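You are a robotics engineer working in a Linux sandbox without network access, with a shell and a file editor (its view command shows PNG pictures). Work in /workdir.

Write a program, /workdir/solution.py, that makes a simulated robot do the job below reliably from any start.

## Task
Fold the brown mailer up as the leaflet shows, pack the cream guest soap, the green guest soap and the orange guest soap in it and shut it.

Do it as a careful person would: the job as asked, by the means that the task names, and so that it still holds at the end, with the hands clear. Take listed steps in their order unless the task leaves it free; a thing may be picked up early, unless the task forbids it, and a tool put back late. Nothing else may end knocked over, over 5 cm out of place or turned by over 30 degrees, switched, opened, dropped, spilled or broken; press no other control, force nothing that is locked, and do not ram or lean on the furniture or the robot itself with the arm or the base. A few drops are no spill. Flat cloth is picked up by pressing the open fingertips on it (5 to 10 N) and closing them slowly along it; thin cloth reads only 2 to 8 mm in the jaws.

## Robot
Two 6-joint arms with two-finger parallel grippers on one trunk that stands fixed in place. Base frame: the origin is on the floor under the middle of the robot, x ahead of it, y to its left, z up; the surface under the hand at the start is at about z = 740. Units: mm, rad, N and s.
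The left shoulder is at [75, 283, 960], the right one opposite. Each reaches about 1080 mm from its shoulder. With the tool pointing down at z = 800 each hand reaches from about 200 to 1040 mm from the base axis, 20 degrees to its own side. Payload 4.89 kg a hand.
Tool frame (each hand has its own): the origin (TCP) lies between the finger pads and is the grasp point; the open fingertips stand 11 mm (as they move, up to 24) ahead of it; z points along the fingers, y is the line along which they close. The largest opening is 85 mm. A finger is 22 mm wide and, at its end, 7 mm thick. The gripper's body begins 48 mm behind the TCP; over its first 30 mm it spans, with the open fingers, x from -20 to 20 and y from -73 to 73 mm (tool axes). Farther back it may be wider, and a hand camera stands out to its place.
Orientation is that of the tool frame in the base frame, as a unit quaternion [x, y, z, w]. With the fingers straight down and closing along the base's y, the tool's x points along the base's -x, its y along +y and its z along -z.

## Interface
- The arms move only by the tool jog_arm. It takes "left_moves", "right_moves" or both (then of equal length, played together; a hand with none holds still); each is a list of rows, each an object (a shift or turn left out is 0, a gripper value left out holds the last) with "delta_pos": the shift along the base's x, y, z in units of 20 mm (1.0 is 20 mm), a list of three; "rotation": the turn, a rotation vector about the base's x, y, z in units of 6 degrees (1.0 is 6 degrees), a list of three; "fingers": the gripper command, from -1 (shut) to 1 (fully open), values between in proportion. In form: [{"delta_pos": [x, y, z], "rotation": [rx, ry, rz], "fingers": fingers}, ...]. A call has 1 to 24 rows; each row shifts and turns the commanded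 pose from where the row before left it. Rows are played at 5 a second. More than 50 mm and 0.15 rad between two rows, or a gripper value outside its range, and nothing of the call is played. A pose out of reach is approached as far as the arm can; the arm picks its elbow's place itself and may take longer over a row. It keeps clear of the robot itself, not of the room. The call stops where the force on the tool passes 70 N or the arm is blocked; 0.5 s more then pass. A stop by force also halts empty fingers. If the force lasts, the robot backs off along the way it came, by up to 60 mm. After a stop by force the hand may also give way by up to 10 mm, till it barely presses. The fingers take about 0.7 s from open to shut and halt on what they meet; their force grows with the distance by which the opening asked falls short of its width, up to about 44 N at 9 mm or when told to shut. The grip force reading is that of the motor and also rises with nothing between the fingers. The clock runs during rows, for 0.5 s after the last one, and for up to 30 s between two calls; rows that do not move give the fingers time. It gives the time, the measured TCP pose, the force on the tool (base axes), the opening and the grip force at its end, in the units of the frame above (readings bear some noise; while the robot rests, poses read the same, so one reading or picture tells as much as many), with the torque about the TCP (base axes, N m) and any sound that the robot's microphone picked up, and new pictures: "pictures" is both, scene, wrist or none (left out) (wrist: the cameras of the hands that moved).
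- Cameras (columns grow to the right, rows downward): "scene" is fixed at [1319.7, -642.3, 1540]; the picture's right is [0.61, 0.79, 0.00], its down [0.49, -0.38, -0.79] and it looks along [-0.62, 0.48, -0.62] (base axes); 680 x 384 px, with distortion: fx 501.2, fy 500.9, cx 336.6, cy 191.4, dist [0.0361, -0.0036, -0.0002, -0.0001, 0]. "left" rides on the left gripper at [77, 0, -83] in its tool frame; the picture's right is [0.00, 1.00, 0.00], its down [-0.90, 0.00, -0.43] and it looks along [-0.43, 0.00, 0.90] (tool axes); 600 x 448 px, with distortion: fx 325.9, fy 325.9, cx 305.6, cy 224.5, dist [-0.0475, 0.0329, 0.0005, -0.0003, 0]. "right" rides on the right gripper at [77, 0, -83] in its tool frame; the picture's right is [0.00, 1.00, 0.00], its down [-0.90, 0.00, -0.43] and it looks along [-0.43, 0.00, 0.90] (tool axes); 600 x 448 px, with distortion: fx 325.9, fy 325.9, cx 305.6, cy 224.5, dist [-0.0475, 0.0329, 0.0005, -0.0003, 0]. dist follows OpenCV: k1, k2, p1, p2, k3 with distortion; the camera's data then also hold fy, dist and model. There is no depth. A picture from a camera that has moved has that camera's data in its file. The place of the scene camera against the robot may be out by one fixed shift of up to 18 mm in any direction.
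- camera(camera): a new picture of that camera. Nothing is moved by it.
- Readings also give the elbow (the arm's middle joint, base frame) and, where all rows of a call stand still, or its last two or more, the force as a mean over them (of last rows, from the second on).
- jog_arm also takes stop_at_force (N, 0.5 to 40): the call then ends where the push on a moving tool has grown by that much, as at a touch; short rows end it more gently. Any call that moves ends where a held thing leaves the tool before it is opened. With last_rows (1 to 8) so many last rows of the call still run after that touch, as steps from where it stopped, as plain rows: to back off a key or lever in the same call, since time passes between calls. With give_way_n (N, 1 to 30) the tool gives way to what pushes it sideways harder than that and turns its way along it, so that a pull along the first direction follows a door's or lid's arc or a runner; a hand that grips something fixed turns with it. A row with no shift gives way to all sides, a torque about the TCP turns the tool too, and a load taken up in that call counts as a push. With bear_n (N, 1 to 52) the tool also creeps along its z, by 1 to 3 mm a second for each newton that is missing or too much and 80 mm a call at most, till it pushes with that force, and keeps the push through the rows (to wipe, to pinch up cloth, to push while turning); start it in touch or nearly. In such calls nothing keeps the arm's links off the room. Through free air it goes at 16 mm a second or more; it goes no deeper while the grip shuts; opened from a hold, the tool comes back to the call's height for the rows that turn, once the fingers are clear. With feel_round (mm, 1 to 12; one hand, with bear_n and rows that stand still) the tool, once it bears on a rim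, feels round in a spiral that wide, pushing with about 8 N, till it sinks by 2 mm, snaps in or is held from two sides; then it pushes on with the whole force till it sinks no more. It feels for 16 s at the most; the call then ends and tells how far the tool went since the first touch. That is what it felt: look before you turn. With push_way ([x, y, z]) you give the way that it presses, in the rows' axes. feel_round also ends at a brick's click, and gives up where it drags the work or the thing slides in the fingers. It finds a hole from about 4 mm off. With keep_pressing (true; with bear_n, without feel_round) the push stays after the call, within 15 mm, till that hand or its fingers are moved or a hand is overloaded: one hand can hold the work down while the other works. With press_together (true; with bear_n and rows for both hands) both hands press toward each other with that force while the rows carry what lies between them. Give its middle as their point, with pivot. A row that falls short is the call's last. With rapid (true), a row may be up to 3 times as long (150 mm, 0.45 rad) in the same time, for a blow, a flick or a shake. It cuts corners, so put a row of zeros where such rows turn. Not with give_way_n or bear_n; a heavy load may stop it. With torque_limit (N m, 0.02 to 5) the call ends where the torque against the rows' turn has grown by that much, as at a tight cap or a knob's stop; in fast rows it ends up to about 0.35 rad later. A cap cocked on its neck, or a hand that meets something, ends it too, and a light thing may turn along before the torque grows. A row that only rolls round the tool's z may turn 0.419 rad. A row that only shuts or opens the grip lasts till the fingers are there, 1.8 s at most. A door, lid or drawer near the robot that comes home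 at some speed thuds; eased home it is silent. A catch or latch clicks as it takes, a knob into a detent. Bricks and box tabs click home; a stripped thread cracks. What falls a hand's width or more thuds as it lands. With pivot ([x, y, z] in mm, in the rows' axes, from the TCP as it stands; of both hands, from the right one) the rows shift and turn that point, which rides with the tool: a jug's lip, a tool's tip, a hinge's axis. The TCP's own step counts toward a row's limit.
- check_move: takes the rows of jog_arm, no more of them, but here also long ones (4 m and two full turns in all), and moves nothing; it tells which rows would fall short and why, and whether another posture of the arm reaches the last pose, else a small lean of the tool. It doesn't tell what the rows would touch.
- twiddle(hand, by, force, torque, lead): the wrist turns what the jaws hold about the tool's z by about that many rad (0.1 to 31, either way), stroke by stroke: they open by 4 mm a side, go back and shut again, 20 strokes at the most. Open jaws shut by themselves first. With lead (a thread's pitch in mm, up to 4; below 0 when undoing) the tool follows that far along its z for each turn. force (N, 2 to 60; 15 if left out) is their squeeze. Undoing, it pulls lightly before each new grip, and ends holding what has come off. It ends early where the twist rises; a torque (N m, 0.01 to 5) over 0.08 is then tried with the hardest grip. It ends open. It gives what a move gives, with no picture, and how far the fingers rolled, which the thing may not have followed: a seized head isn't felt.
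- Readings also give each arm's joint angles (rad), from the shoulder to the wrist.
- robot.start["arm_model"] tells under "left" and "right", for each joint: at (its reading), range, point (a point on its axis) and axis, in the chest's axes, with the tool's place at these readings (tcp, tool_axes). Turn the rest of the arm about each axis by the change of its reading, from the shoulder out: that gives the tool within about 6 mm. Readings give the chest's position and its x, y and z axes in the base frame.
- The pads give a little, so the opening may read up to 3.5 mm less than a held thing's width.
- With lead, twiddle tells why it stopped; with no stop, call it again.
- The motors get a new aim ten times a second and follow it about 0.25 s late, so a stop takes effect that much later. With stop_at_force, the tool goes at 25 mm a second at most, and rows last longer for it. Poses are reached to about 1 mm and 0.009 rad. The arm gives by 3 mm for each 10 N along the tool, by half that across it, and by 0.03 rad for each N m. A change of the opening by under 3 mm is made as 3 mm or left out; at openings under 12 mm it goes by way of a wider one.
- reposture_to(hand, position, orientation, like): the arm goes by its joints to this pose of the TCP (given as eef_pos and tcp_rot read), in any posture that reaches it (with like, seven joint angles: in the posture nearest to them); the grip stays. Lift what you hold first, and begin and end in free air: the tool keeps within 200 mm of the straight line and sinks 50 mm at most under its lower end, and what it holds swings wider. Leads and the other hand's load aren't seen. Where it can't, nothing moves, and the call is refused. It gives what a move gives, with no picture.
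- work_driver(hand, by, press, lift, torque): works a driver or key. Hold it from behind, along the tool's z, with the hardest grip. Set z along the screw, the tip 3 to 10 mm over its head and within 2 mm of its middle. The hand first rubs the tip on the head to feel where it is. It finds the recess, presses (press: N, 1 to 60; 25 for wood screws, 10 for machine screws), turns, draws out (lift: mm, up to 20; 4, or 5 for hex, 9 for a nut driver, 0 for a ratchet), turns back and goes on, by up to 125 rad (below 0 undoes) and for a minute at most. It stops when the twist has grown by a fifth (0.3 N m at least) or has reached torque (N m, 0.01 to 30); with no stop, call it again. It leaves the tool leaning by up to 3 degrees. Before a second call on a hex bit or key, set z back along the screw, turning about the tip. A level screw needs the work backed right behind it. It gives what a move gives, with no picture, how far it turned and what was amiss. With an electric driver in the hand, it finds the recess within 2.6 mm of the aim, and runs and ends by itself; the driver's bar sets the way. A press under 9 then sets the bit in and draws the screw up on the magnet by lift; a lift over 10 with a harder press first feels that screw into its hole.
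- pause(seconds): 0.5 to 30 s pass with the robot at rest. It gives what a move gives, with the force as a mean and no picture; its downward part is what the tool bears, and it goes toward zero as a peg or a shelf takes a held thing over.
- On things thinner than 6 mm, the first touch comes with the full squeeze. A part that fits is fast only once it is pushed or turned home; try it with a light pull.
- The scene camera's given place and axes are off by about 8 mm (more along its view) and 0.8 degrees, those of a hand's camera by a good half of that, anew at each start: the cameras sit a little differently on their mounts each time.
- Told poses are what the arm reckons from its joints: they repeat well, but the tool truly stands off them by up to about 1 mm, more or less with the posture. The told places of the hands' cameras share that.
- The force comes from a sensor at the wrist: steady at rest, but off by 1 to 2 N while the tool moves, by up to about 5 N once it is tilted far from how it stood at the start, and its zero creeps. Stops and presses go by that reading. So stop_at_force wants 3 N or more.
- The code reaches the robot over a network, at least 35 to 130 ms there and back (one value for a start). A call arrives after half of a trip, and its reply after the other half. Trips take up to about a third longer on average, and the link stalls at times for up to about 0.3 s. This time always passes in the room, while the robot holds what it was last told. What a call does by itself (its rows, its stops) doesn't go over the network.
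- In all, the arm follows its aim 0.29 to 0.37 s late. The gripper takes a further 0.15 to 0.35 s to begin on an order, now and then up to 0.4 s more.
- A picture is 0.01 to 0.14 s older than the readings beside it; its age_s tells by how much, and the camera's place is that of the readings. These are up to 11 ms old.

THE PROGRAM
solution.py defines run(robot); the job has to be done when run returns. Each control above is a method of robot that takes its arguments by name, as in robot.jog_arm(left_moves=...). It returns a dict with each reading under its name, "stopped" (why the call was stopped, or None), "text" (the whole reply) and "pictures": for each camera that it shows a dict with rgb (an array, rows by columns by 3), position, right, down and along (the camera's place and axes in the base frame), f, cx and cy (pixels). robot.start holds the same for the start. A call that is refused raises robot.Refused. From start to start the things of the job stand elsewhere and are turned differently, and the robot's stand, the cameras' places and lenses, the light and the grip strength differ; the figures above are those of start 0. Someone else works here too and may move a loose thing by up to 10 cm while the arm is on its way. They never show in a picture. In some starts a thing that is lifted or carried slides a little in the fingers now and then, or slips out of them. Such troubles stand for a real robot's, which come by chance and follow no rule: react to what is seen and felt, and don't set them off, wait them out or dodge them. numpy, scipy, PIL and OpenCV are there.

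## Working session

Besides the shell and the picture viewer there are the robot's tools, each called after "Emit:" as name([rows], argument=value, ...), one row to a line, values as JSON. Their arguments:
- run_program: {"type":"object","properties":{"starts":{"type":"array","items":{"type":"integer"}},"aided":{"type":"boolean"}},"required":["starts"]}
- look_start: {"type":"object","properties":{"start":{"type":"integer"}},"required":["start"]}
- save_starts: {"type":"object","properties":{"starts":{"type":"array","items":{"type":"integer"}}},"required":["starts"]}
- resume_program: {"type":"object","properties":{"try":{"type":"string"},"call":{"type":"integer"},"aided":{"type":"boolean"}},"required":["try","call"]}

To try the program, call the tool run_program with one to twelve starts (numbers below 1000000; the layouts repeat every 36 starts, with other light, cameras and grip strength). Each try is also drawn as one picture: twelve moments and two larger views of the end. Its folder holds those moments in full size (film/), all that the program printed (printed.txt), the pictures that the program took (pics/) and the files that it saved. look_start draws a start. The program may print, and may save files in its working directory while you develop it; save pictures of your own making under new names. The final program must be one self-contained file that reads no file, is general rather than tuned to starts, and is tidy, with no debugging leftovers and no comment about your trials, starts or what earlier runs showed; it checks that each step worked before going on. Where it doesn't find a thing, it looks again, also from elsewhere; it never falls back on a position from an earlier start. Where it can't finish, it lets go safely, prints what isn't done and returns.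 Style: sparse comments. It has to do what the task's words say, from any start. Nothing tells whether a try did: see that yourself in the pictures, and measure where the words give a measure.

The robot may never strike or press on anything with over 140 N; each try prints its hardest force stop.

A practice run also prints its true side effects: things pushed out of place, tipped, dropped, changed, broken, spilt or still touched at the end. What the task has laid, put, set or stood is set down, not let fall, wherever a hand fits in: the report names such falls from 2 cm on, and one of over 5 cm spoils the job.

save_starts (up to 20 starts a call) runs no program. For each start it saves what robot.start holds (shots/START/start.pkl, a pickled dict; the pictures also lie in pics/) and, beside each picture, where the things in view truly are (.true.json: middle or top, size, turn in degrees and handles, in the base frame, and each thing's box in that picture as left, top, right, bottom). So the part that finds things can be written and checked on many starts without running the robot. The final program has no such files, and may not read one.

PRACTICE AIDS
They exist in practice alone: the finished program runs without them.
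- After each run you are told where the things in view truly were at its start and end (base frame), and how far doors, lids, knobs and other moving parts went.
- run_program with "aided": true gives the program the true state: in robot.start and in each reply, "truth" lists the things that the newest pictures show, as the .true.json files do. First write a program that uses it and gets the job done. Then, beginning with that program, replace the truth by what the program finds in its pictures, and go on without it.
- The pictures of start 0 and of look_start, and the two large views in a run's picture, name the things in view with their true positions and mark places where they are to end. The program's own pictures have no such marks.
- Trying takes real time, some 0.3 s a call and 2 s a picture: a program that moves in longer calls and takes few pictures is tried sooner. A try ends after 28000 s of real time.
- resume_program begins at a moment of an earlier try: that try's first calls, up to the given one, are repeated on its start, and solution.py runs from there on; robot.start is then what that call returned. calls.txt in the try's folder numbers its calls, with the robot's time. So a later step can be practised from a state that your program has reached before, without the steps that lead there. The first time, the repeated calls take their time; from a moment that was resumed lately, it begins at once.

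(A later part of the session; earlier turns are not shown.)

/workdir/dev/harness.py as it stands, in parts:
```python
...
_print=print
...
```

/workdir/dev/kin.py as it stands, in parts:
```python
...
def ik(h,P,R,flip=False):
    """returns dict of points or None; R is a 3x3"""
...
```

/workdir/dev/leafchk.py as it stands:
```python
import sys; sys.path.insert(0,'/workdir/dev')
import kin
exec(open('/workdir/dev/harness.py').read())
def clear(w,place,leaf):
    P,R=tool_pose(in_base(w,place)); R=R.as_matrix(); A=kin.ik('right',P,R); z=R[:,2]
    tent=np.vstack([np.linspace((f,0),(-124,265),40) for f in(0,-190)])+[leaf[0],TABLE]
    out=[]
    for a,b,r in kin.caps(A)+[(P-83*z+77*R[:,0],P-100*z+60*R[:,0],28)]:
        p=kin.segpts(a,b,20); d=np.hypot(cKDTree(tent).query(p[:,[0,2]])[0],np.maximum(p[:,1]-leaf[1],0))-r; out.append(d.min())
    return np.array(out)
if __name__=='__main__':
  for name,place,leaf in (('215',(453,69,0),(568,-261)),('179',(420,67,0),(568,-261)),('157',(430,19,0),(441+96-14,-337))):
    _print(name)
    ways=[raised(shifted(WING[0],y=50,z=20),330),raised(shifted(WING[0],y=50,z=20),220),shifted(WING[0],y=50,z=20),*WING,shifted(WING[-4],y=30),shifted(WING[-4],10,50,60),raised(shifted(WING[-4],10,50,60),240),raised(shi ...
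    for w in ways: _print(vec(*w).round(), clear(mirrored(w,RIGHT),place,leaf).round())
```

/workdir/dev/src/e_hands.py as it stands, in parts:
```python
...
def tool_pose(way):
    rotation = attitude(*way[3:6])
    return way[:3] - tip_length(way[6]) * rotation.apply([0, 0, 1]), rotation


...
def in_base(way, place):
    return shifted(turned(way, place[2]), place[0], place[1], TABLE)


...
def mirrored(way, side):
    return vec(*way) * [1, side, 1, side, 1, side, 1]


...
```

```bash
cd /workdir; cat > dev/leafchk2.py <<'P'
exec(open('/workdir/dev/leafchk.py').read().split("if __name__")[0])
for name,place,leaf in (('215',(453,69,0),(568,-261)),('179',(420,67,0),(568,-261)),('157',(430,19,0),(523,-337))):
    _print(name)
    for a,b in zip(WING[1:5],WING[2:6]):
      for w in (vec(*a),(vec(*a)+b)/2):
        P,R=tool_pose(in_base(mirrored(w,RIGHT),place)); A=kin.ik('right',P,R.as_matrix()); o=vec(leaf[0]-124,leaf[1],1005)
        _print(w.round(),'w1',(A['w1']-o).round(),'w1i',(A['w1i']-o).round(),'w2',(A['w2']-o).round(),'el',(A['el']-o).round(),clear(mirrored(w,RIGHT),place,leaf).min().round())
P
dev/py dev/leafchk2.py; ls runs/071_start215/film; python3 - <<'P'
import pickle
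s=pickle.load(open('/workdir/shots/35/start.pkl','rb'))
import pprint; pprint.pprint(s['arm_model']['right'],width=200,compact=True)
P
```

```text
215
[ -57.  120.   92. -135.    0.   32.    0.] w1 [-111.  -79.   37.] w1i [-143.   44.   37.] w2 [-48.  69.  53.] el [-307. -131.  372.] 55.0
[ -48.  118.   92. -140.    4.   31.    0.] w1 [-86. -73.  47.] w1i [-118.   50.   47.] w2 [-22.  75.  54.] el [-299. -129.  371.] 49.0
[ -40.  116.   92. -145.    8.   30.    0.] w1 [-60. -67.  55.] w1i [-92.  56.  55.] w2 [ 4. 81. 55.] el [-289. -127.  368.] 34.0
[ -34.  110.   92. -148.   12.   28.    0.] w1 [-35. -52.  65.] w1i [-70.  70.  65.] w2 [26. 97. 58.] el [-277. -121.  365.] 27.0
[ -28.  105.   92. -150.   15.   25.    0.] w1 [-10. -37.  73.] w1i [-47.  85.  73.] w2 [ 48. 114.  59.] el [-264. -115.  360.] 29.0
[ -25.   97.   92. -150.   18.   22.    0.] w1 [  9. -19.  78.] w1i [-31. 101.  78.] w2 [ 62. 133.  61.] el [-253. -107.  356.] 35.0
[ -22.   89.   92. -150.   20.   20.    0.] w1 [28. -1. 83.] w1i [-15. 118.  83.] w2 [ 76. 152.  61.] el [-241.  -99.  351.] 43.0
[ -24.   82.   92. -150.   22.   18.    0.] w1 [40. 14. 87.] w1i [ -6. 133.  87.] w2 [ 84. 168.  61.] el [-233.  -93.  347.] 52.0
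179
[ -57.  120.   92. -135.    0.   32.    0.] w1 [-141.  -82.   36.] w1i [-176.   40.   36.] w2 [-81.  67.  53.] el [-328. -136.  376.] 73.0
[ -48.  118.   92. -140.    4.   31.    0.] w1 [-116.  -76.   46.] w1i [-151.   46.   46.] w2 [-55.  73.  54.] el [-321. -134.  375.] 62.0
[ -40.  116.   92. -145.    8.   30.    0.] w1 [-91. -70.  54.] w1i [-125.   52.   54.] w2 [-29.  79.  55.] el [-311. -131.  373.] 57.0
[ -34.  110.   92. -148.   12.   28.    0.] w1 [-66. -55.  64.] w1i [-102.   66.   64.] w2 [-7. 95. 58.] el [-299. -126.  370.] 43.0
[ -28.  105.   92. -150.   15.   25.    0.] w1 [-40. -40.  72.] w1i [-80.  81.  72.] w2 [ 15. 112.  59.] el [-286. -120.  367.] 35.0
[ -25.   97.   92. -150.   18.   22.    0.] w1 [-21. -22.  78.] w1i [-64.  98.  78.] w2 [ 29. 131.  61.] el [-274. -112.  363.] 35.0
[ -22.   89.   92. -150.   20.   20.    0.] w1 [-2. -4. 83.] w1i [-48. 115.  83.] w2 [ 43. 150.  61.] el [-262. -104.  358.] 39.0
[ -24.   82.   92. -150.   22.   18.    0.] w1 [10. 11. 86.] w1i [-39. 129.  86.] w2 [ 51. 166.  61.] el [-254.  -98.  355.] 43.0
157
[ -57.  120.   92. -135.    0.   32.    0.] w1 [-108.  -44.   44.] w1i [-125.   81.   44.] w2 [-26.  95.  53.] el [-310.  -72.  379.] 68.0
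[ -48.  118.   92. -140.    4.   31.    0.] w1 [-81. -39.  54.] w1i [-99.  87.  54.] w2 [  0. 101.  54.] el [-299.  -70.  378.] 51.0
[ -40.  116.   92. -145.    8.   30.    0.] w1 [-53. -33.  62.] w1i [-72.  93.  62.] w2 [ 26. 107.  55.] el [-285.  -68.  376.] 36.0
[ -34.  110.   92. -148.   12.   28.    0.] w1 [-27. -19.  70.] w1i [-50. 106.  70.] w2 [ 48. 123.  58.] el [-271.  -63.  374.] 30.0
[ -28.  105.   92. -150.   15.   25.    0.] w1 [-0. -5. 77.] w1i [-27. 120.  77.] w2 [ 70. 140.  59.] el [-255.  -58.  371.] 33.0
[ -25.   97.   92. -150.   18.   22.    0.] w1 [19. 12. 82.] w1i [-11. 135.  82.] w2 [ 84. 159.  61.] el [-242.  -52.  368.] 41.0
[ -22.   89.   92. -150.   20.   20.    0.] w1 [39. 30. 87.] w1i [  5. 152.  87.] w2 [ 98. 178.  61.] el [-228.  -45.  364.] 54.0
[ -24.   82.   92. -150.   22.   18.    0.] w1 [51. 44. 90.] w1i [ 14. 166.  90.] w2 [106. 194.  61.] el [-220.  -39.  361.] 65.0
00_0s.png
01_42s.png
02_66s.png
03_109s.png
04_159s.png
05_245s.png
06_310s.png
07_434s.png
08_601s.png
09_785s.png
10_871s.png
11_1009s.png
{'at': [0.33231, 0.18396, 0.0, 1.55422, 1.73922, 1.5701, 0.33318],
 'axis': [[0.0, 0.0, 1.0], [-0.3263, 0.9453, 0.0], [0.0, 0.0, 0.0], [-0.3263, 0.9453, 0.0], [0.3263, -0.9453, 0.0], [-0.9453, -0.3263, -0.0009], [0.0006, 0.0009, -1.0]],
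 'point': [[60.0, -420.0, 0.0], [15.0, -289.6, 0.0], [15.0, -289.6, 0.0], [131.2, -388.0, 417.8], [496.6, -261.9, 352.5], [455.1, -141.9, 352.5], [549.7, -109.2, 252.6]],
 'range': [[-2.96706, 2.96706], [-1.65806, 1.95477], [0.0, 0.0], [0.03491, 2.86234], [-1.15192, 4.76475], [-2.96706, 2.96706], [-3.05433, 3.05433]],
 'slides': [False, False, False, False, False, False, False],
 'tcp': [549.8, -109.0, 110.5],
 'tool_axes': [[-1.0, 0.0008, -0.0006], [0.0008, 1.0, 0.0009], [0.0006, 0.0009, -1.0]]}
```

```bash
cd /workdir; ls; ls dev dev/src; wc -l dev/src/*; cat dev/build.sh
```

```text
dev
pics
runs
shots
solution.py
start0
v
dev:
__pycache__
build.sh
built.py
data
dry.py
ear_dump.py
ear_test.py
ear_view.py
ears.pkl
fit2.py
fit3.py
fit4.py
fit_test.py
flat_test.py
harness.py
kin.py
l.sh
layouts.pkl
leafchk.py
leafchk2.py
lg.sh
lib.py
lid_test.py
lt.sh
model.py
mont.py
out.png
packed_stat.py
packed_stat2.py
packed_test.py
packed_var.py
place_test.py
plan_test.py
py
rig.py
roll.py
roll2.py
runner.py
side_test.py
soap_box.py
soap_feat.py
soap_log_test.py
soap_look.py
soap_test.py
src
st.sh
states
states2
sub.py
survey_test.py
tr.sh
vis.py
work.py

dev/src:
a_head.py
b_model.py
c_view.py
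d_find.py
e_hands.py
f_paths.py
g_plan.py
h_job.py
   39 dev/src/a_head.py
   72 dev/src/b_model.py
  126 dev/src/c_view.py
  123 dev/src/d_find.py
  203 dev/src/e_hands.py
   83 dev/src/f_paths.py
   90 dev/src/g_plan.py
  667 dev/src/h_job.py
 1403 total
#!/bin/bash
cd /workdir; python3 - <<'P'
import glob
parts=[open(f).read().strip('\n') for f in sorted(glob.glob('dev/src/*.py'))]
open('dev/built.py','w').write('\n\n\n'.join(parts)+'\n')
P
python3 -m pyflakes dev/built.py 2>/dev/null; python3 -m py_compile dev/built.py && wc -l dev/built.py; awk 'length>120{print FILENAME": "FNR": "length}' dev/built.py
```

```bash
cd /workdir; cat dev/src/a_head.py dev/src/b_model.py dev/src/e_hands.py dev/src/f_paths.py
```

```text
"""Fold the mailer, pack the three soaps and shut it.

Box frame: origin on the table under the middle of the mailer's floor, x toward its front wall, y to the left.
A waypoint is (x, y, z of the fingertips, yaw, lean toward x, lean toward y, opening) in mm and degrees;
at yaw 0 the jaws close along y and the camera rides on the -x side.
Hand moves are written for the left side of the box and mirrored for the right.
"""
import re

import cv2
import numpy as np
from scipy import ndimage
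from scipy.optimize import least_squares
from scipy.spatial import cKDTree
from scipy.spatial.transform import Rotation

LEFT, RIGHT = 1, -1
NAME = {LEFT: 'left', RIGHT: 'right'}
TABLE = 740.0


class Trouble(Exception):
    """The job cannot go on."""


def vec(*values):
    return np.array(values, float)


def cos_sin(degrees):
    return np.cos(np.radians(degrees)), np.sin(np.radians(degrees))


def placed(points, place):
    """Box-frame points in the base frame; place is (x, y, yaw)."""
    c, s = cos_sin(place[2])
    return np.asarray(points, float) @ vec([c, s, 0], [-s, c, 0], [0, 0, 1]) + [place[0], place[1], TABLE]


# ---------------------------------------------------------------- the mailer

CARD = 3.0


def make_panels():
    """name: (parent, point on the crease, folding axis, outline as it lies flat)"""
    def across(half):
        return half + [(x, -y) for x, y in half[::-1]]

    def along(half):
        return half + [(-x, y) for x, y in half[::-1]]

    ear = [(59.5, 95), (108, 95), (106, 120), (92, 146.5), (59.5, 146.5)]
    wing = [(-113, 87), (-116, 95), (-122, 105), (-133, 116), (-146, 124), (-160, 131), (-198, 131), (-212, 87)]
    panels = {
        'floor': (None, None, None, across([(-56.5, 98), (56.5, 98)])),
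        'front': ('floor', (56.5, 0), (0, -1, 0), across([(56.5, 95), (108, 95)])),
        'back': ('floor', (-56.5, 0), (0, 1, 0), across([(-109.5, 95), (-56.5, 95)])),
        'lid': ('back', (-109.5, 0), (0, 1, 0), across([(-218.5, 87), (-109.5, 87)])),
        'flap': ('lid', (-218.5, 0), (0, 1, 0), across([(-265, 64), (-260, 76), (-247, 82), (-218.5, 82)])),
    }
    sides = [
        ('front ear', 'front', 95, ear),
        ('back ear', 'back', 95, [(-x, y) for x, y in ear]),
        ('wing', 'lid', 87, wing),
        ('outer wall', 'floor', 98, along([(58, 98), (58, 151)])),
        ('wall top', 'outer wall', 151, along([(55, 151), (55, 158)])),
        ('inner wall', 'wall top', 158, along([(53.5, 158), (51.5, 209)])),
    ]
    for side, word in NAME.items():
        for name, parent, crease, outline in sides:
            panels[f'{word} {name}'] = (parent if parent in panels else f'{word} {parent}', (0, side * crease),
                                        (side, 0, 0), [(x, side * y) for x, y in outline])
    return panels


PANELS = make_panels()


def panel_frames(angles):
    frames = {}
    for name, (parent, crease, axis, _) in PANELS.items():
        if parent is None:
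            frames[name] = np.eye(3), np.zeros(3)
            continue
        turn = cv2.Rodrigues(np.radians(angles.get(name, 0.0)) * vec(*axis))[0]
        pivot = vec(*crease, CARD / 2)
        rotation, shift = frames[parent]
        frames[name] = rotation @ turn, rotation @ (pivot - turn @ pivot) + shift
    return frames


def on_panel(frame, flat, height):
    return np.column_stack([flat, np.full(len(flat), height)]) @ frame[0].T + frame[1]


def rim(outline, spacing):
    """Points along an outline, clear of its corners, and the direction at each."""
    corners = np.array(outline, float)
    points, directions = [], []
    for a, b in zip(corners, np.roll(corners, -1, 0)):
        length = np.linalg.norm(b - a)
        count = max(int(length / spacing), 1)
        points += [a + (b - a) * (i + 0.5) / count for i in range(count)]
        directions += [(b - a) / length] * count
    return np.array(points), np.array(directions)


RIMS = {name: rim(panel[3], 6) for name, panel in PANELS.items()}


# ---------------------------------------------------------------- the hands

DOWN = Rotation.from_quat([0, 1, 0, 0])


def attitude(yaw, lean_x, lean_y):
    return Rotation.from_rotvec([-lean_y, lean_x, 0], degrees=True) * Rotation.from_euler('z', yaw, degrees=True) * DOWN


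def tip_length(opening):
    return np.sqrt(57.5 ** 2 - (opening / 2 - 5.7) ** 2) - 33.2


def tool_pose(way):
    rotation = attitude(*way[3:6])
    return way[:3] - tip_length(way[6]) * rotation.apply([0, 0, 1]), rotation


def turned(way, degrees):
    c, s = cos_sin(degrees)
    x, y, z, yaw, lean_x, lean_y, opening = way
    return vec(c * x - s * y, s * x + c * y, z, yaw + degrees, c * lean_x - s * lean_y, s * lean_x + c * lean_y, opening)


def in_base(way, place):
    return shifted(turned(way, place[2]), place[0], place[1], TABLE)


def in_box(way, place):
    return turned(shifted(way, -place[0], -place[1], -TABLE), -place[2])


def shifted(way, x=0.0, y=0.0, z=0.0):
    return vec(*way) + [x, y, z, 0, 0, 0, 0]


def raised(way, z):
    return vec(*way[:2], z, *way[3:])


def opened(way, opening):
    return vec(*way[:6], opening)


def backed(way, distance):
    return shifted(way, *-distance * attitude(*way[3:6]).apply([0, 0, 1]))


def mirrored(way, side):
    return vec(*way) * [1, side, 1, side, 1, side, 1]


def arm_joints(side, way):
    """Heading of the arm's plane, how far the arm is stretched, and balls (x, y, z, radius) along its outer part."""
    tcp, rotation = tool_pose(way)
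    along = rotation.apply([0, 0, 1])
    base, wrist = vec(60, 420 * side, 960), tcp - 242 * along
    dx, dy = (wrist - base)[:2]
    heading = np.arctan2(dy, dx) + side * np.arcsin(134 / max(np.hypot(dx, dy), 140))
    ahead, aside = vec(np.cos(heading), np.sin(heading), 0), vec(-np.sin(heading), np.cos(heading), 0)
    link = np.cross(along, aside)
    knee = wrist - 100 * link / np.linalg.norm(link)
    end = knee + side * 127 * aside
    stretch = np.hypot((end - base) @ ahead, end[2] - base[2])
    lift = (np.arctan2(end[2] - base[2], (end - base) @ ahead)
            + np.arccos(min((425 ** 2 + stretch ** 2 - 392 ** 2) / (850 * stretch), 1)))
    elbow = base + 425 * (np.cos(lift) * ahead + vec(0, 0, np.sin(lift)))
    links = [(tcp - 60 * along, wrist), (wrist, knee), (knee, end + side * 20 * aside), (end, elbow)]
    return np.degrees(heading), stretch, np.vstack([np.linspace(a, b, 12) for a, b in links])


class Blocked(Trouble):
    """A hand ran into something."""


class Hands:
    """Plays waypoints. A hand keeps its aim between moves, so an aim inside the work keeps pressing."""

    def __init__(self, robot):
        self.robot, self.reply = robot, robot.start
        self.place = vec(0, 0, 0)
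        self.mounts = {side: np.zeros(6) for side in NAME}
        self.aim = {side: vec(0, 0, 0, 0, 0, 0, min(self.width(side), 85)) for side in NAME}
        self.aim = {side: self.measured(side) for side in NAME}
        self.clicks, self.blocked = 0, RIGHT

    def width(self, side):
        return self.reply[NAME[side] + '_grip_width']

    def force(self, side):
        return turned(vec(*self.reply[NAME[side] + '_force'], 0, 0, 0, 0), -self.place[2])[:3]

    def measured(self, side):
        rotation = Rotation.from_quat(self.reply[NAME[side] + '_tcp_rot'])
        along = rotation.apply([0, 0, 1])
        lean = -along[:2] / max(np.hypot(*along[:2]), 1e-9) * np.degrees(np.arccos(np.clip(-along[2], -1, 1)))
        yaw = -(attitude(0, *lean).inv() * rotation).as_rotvec(degrees=True)[2]
        aim = self.aim[side]
        tips = vec(*self.reply[NAME[side] + '_eef_pos']) + tip_length(aim[6]) * along
        return vec(*tips, aim[3] + (yaw - aim[3] + 180) % 360 - 180, *lean, aim[6])

    def here(self, side):
        return in_box(self.aim[side], self.place)

    def move(self, side, ways, **options):
        """Moves one hand along waypoints that are written for the left side."""
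        return self.go(**{NAME[side]: [mirrored(way, side) for way in ways]}, **options)

    def go(self, left=None, right=None, step=40.0, settle=0, carrying=False, jolts=0, **options):
        """Gives False if a carried thing was lost on the way. A few jolts to the idle hand are ridden out."""
        paths = {side: [self.aim[side]] + [in_base(way, self.place) for way in ways]
                 for side, ways in ((LEFT, left), (RIGHT, right)) if ways}
        todo = {side: [] for side in paths}
        for i in range(1, max(map(len, paths.values()))):
            legs = {side: (path[min(i, len(path)) - 1], path[min(i, len(path) - 1)]) for side, path in paths.items()}
            count = max(max(np.linalg.norm(tool_pose(b)[0] - tool_pose(a)[0]) / step,
                            (abs(b[3] - a[3]) + np.linalg.norm(b[4:6] - a[4:6])) / 8, 1) for a, b in legs.values())
            for side, (a, b) in legs.items():
                todo[side] += list(np.linspace(a, b, int(np.ceil(count - 1e-6)) + 1)[1:])
        todo = {side: ways + ways[-1:] * settle for side, ways in todo.items()}
        return self.play(todo, options, dict(step=step, carrying=carrying, jolts=jolts))

    def play(self, todo, options, manner):
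        while any(todo.values()):
            rows = {NAME[side] + '_moves': [self.row(a, b) for a, b in zip([self.aim[side]] + ways, ways[:24])]
                    for side, ways in todo.items()}
            self.reply = self.robot.jog_arm(**rows, **options)
            self.clicks += sum(line.count('click') for line in self.reply['text'].splitlines() if 'heard' in line)
            stop = self.reply['stopped'] or ''
            short = {side: text for side in todo for key, text in self.reply.items()
                     if f'{NAME[side]} hand out of reach' in key}
            report = stop + ''.join(short.values())
            done = int(re.search(r'row (\d+)|$', report).group(1) or 24)
            idle = {side: [self.aim[side]] for side in NAME if side not in todo}
            self.aim.update({side: ways[:done][-1] for side, ways in todo.items()})
            todo = {side: ways[done:] or [self.aim[side]] * bool(stop) for side, ways in todo.items()}
            if not report:
                continue
            # A stop sets both aims back to where the hands are, falling short only that hand's.
            self.aim.update({side: self.measured(side) for side in (NAME if stop else short)})
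            if not stop and any(todo.values()) and manner['jolts'] < 6:
                return self.resume(todo, **{**manner, 'jolts': manner['jolts'] + 0.3}, **options)
            lost, jolted = 'left the tool' in stop, any(f'({NAME[side]} hand)' in stop for side in idle)
            if stop and manner['jolts'] < 7:
                self.resume({side: ways for side, ways in idle.items() if self.pressing(side, ways[0])},
                            step=6, settle=1, jolts=max(manner['jolts'] + 1, 4))
            if lost and manner['carrying']:
                return False
            if (lost or jolted) and manner['jolts'] < 6:
                return self.resume(todo, **{**manner, 'jolts': manner['jolts'] + 1}, **options)
            if any(todo.values()) or float(re.search(r'short by ([\d.]+)|$', report).group(1) or 0) > 20:
                self.blocked = min(todo)
                raise Blocked(report)
        return True

    def pressing(self, side, aim):
        return np.linalg.norm((aim - self.aim[side])[:3]) > 3

    def resume(self, ways, **options):
        ways = {NAME[side]: [in_box(way, self.place) for way in ways[side]] for side in ways}
        return self.go(**ways, **options) if ways else True

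    @staticmethod
    def row(a, b):
        (start, was), (end, now) = tool_pose(a), tool_pose(b)
        return dict(delta_pos=((end - start) / 20).tolist(),
                    rotation=((now * was.inv()).as_rotvec(degrees=True) / 6).tolist(),
                    fingers=float(np.clip((b[6] - 43.1) / 42.3, -1, 1)))

    def wait(self, seconds):
        self.reply = self.robot.pause(seconds=seconds)

    def view(self, side):
        return View(self.robot.camera(camera=NAME[side])['pictures'][NAME[side]], self.mounts[side])

    def travel(self, side, way, height=240.0):
        """Up, across and down to a waypoint in free air."""
        here = self.here(side)
        height = max(height, here[2], way[2])
        self.arrive(side, [raised(here, height), raised(way, height), way])

    def arrive(self, side, ways):
        """Comes to rest in free air and takes out what the aim has drifted by in stops and at the end of reach."""
        self.go(**{NAME[side]: ways}, settle=5)
        if np.abs(self.measured(side) - self.aim[side]).max() > 1.2 and np.linalg.norm(self.force(side)) < 8:
            self.aim[side] = self.measured(side)
            self.go(**{NAME[side]: ways[-1:]}, settle=1)

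    def park(self, side):
        y, z = (560, 240) if side == LEFT else (self.place[1] - 320, 330)
        self.travel(side, in_box(vec(480, y, TABLE + z, -60 * side, 0, 0, 60), self.place))

    def hold(self, side, way, force, push=(0, 0)):
        """Pins the mailer to the table from just above the waypoint, ready for a push along the table."""
        self.go(**{NAME[side]: [shifted(way, z=14)]})
        rest = self.force(side)
        self.go(**{NAME[side]: [shifted(way, z=-5)]}, step=10, settle=1)
        missing = vec(-push[0], -push[1], force) - (self.force(side) - rest)
        self.go(**{NAME[side]: [shifted(self.here(side), *-missing / [3.5, 3.5, 2.2])]}, settle=1)
        if (self.force(side) - rest)[2] < force / 2:
            raise Blocked('nothing to hold the mailer by')


# ---------------------------------------------------------------- paths

ABOVE = vec(50, 0, 255, 0, 16, 0, 85)
BEHIND = vec(-73, 0, 306, 0, 0, 0, 85)
# Views from three sides tell how a hand's camera truly sits.
ROUND = [(-170, 0, 290, 0, 0, 0, 85), (-95, 40, 290, -90, 0, 0, 85), (-95, -40, 290, 90, 0, 0, 85)]

ON_LID = vec(-145, 62, 0, -45, 0, 30, 0)
BEHIND_FRONT = vec(-22, 67, 0, -90, -10, 25, 0)
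BEFORE_BACK = vec(0, 75, 0, -90, 25, 20, 0)
ON_SIDE = vec(0, 178, 0, -90, 0, 20, 76)
ON_FLOOR = vec(5, 35, 0, -90, 7, 6, 0)
ON_WALL = vec(8, 102, 55, -90, 0, 20, 46)
ON_EARS = vec(6, 98, 56, -90, 0, 20, 50)
UPRIGHT_ON_WALL = vec(14, 95, 57, -90, 0, 0, 30)

SLOTS = [vec(-2, -52, 16, -180, 8, 12, 46), vec(-2, 52, 16, -180, 8, -12, 46), vec(-2, 0, 24, -180, 8, 0, 46)]

# Creases spring back by two fifths, so whatever has to stand square is folded to about 150 degrees.
EARS = {
    'back ear': [(-88, 136, 16, -110, 0, 32, 0), (-60, 138, 16, -110, 0, 32, 0), (-40, 135, 16, -120, 5, 30, 0),
                 (-24, 122, 15, -135, 12, 25, 0), (-19, 102, 14, -145, 15, 20, 0), (-19, 82, 12, -150, 18, 12, 0),
                 (-23, 68, 11, -150, 20, 8, 0), (-27, 62, 11, -150, 20, 5, 0)],
    'front ear': [(88, 134, 18, -150, 0, 0, 0), (60, 136, 16, -150, 0, 0, 0), (40, 135, 14, -150, 0, 5, 0),
                  (22, 124, 12, -150, 0, 10, 0), (16, 106, 12, -150, 0, 10, 0), (15, 86, 10, -150, 5, 5, 0),
                  (16, 70, 9, -150, 5, 0, 0), (19, 65, 9, -150, 5, 0, 0)],
}
WING = [(-80, 111, 92, -130, 0, 32, 0), (-57, 120, 92, -135, 0, 32, 0), (-40, 116, 92, -145, 8, 30, 0),
        (-28, 105, 92, -150, 15, 25, 0), (-22, 89, 92, -150, 20, 20, 0), (-25, 75, 92, -150, 24, 16, 0),
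        (-33, 63, 92, -150, 26, 14, 0)]
# (lid, flap, mm along the flap, lean) while the lid is brought down
TUCK = [(18, 86, 37, 4), (32, 90, 37, 0), (45, 97, 37, 0), (56, 107, 37, 6), (63, 115, 36, 10), (67, 116, 34, 11),
        (73, 112, 27, 10), (78, 106, 19, 6)]


def fingertip(distance, z, direction, aside, yaw, lean=0.0):
    """Shut fingers whose inner tip edge lies at a distance from the origin, leaning outward."""
    c, s = cos_sin(lean)
    way = turned(vec(distance + 11 * c, aside, z - 11 * s, 0, lean, 0, 0), direction)
    way[3] = yaw
    return way


def on_long_wall(angle, direction, y, lean=0.0):
    c, s = cos_sin(angle)
    return fingertip(56.5 + 44 * c + 1.5 * s, 1.5 + 44 * s - 1.5 * c, direction, y * cos_sin(direction)[0], 0, lean)


def pinching_flap(back, flap, y, radius=162.0):
    """The grip on the flap while back wall and lid stand in line at an angle."""
    c, s = cos_sin(back)
    flap_c, flap_s = cos_sin(back + flap)
    return vec(-56.5 - radius * c - 18.5 * flap_c, y, 1.5 + radius * s + 18.5 * flap_s, 90, back + flap - 90, 0, 0)


def jaws(inner, outer, z, lean=0):
    """Fingers on either side of a side wall."""
    return vec(0, (inner + outer) / 2, z, -180, 0, lean, (outer - inner) / cos_sin(lean)[0])


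def within_reach(way, leaning=False):
    """A base-frame waypoint of the left hand, moved or leaned toward the shoulder as far as need be."""
    inward = vec(60, 420) - way[:2]
    inward /= np.linalg.norm(inward)
    while arm_joints(LEFT, way)[1] > 803:
        way = way + (vec(0, 0, 0, 0, *inward, 0) if leaning else vec(*5 * inward, 0, 0, 0, 0, 0))
    return way


def soap_grip(soap, yaw, endwise):
    """As near to the yaw as may be, leaning toward the camera as the hand will have to in the box."""
    turn, z, opening = (90, 15, 85) if endwise else (0, 11, 64)
    yaw += (soap[2] + turn - yaw + 90) % 180 - 90
    return within_reach(vec(*soap[:2], TABLE + z, yaw, *-8 * vec(*cos_sin(yaw)), opening), leaning=True)


def tucking(lid, flap, along, lean=0.0, yaw=0.0, opening=0.0, ahead=0.0):
    """The hand with its point so far ahead of the flap's face, along mm from the flap's crease."""
    c, s = cos_sin(90 - lid)
    flap_c, flap_s = cos_sin(90 - lid - flap)
    x, z = -55.6 + 109 * c + along * flap_c - 1.5 * flap_s, 54.5 + 109 * s + along * flap_s + 1.5 * flap_c
    ahead -= opening / 2
    return vec(x + ahead * cos_sin(lean)[0], 0, z - ahead * cos_sin(lean)[1], yaw, lean, 0, opening)
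```

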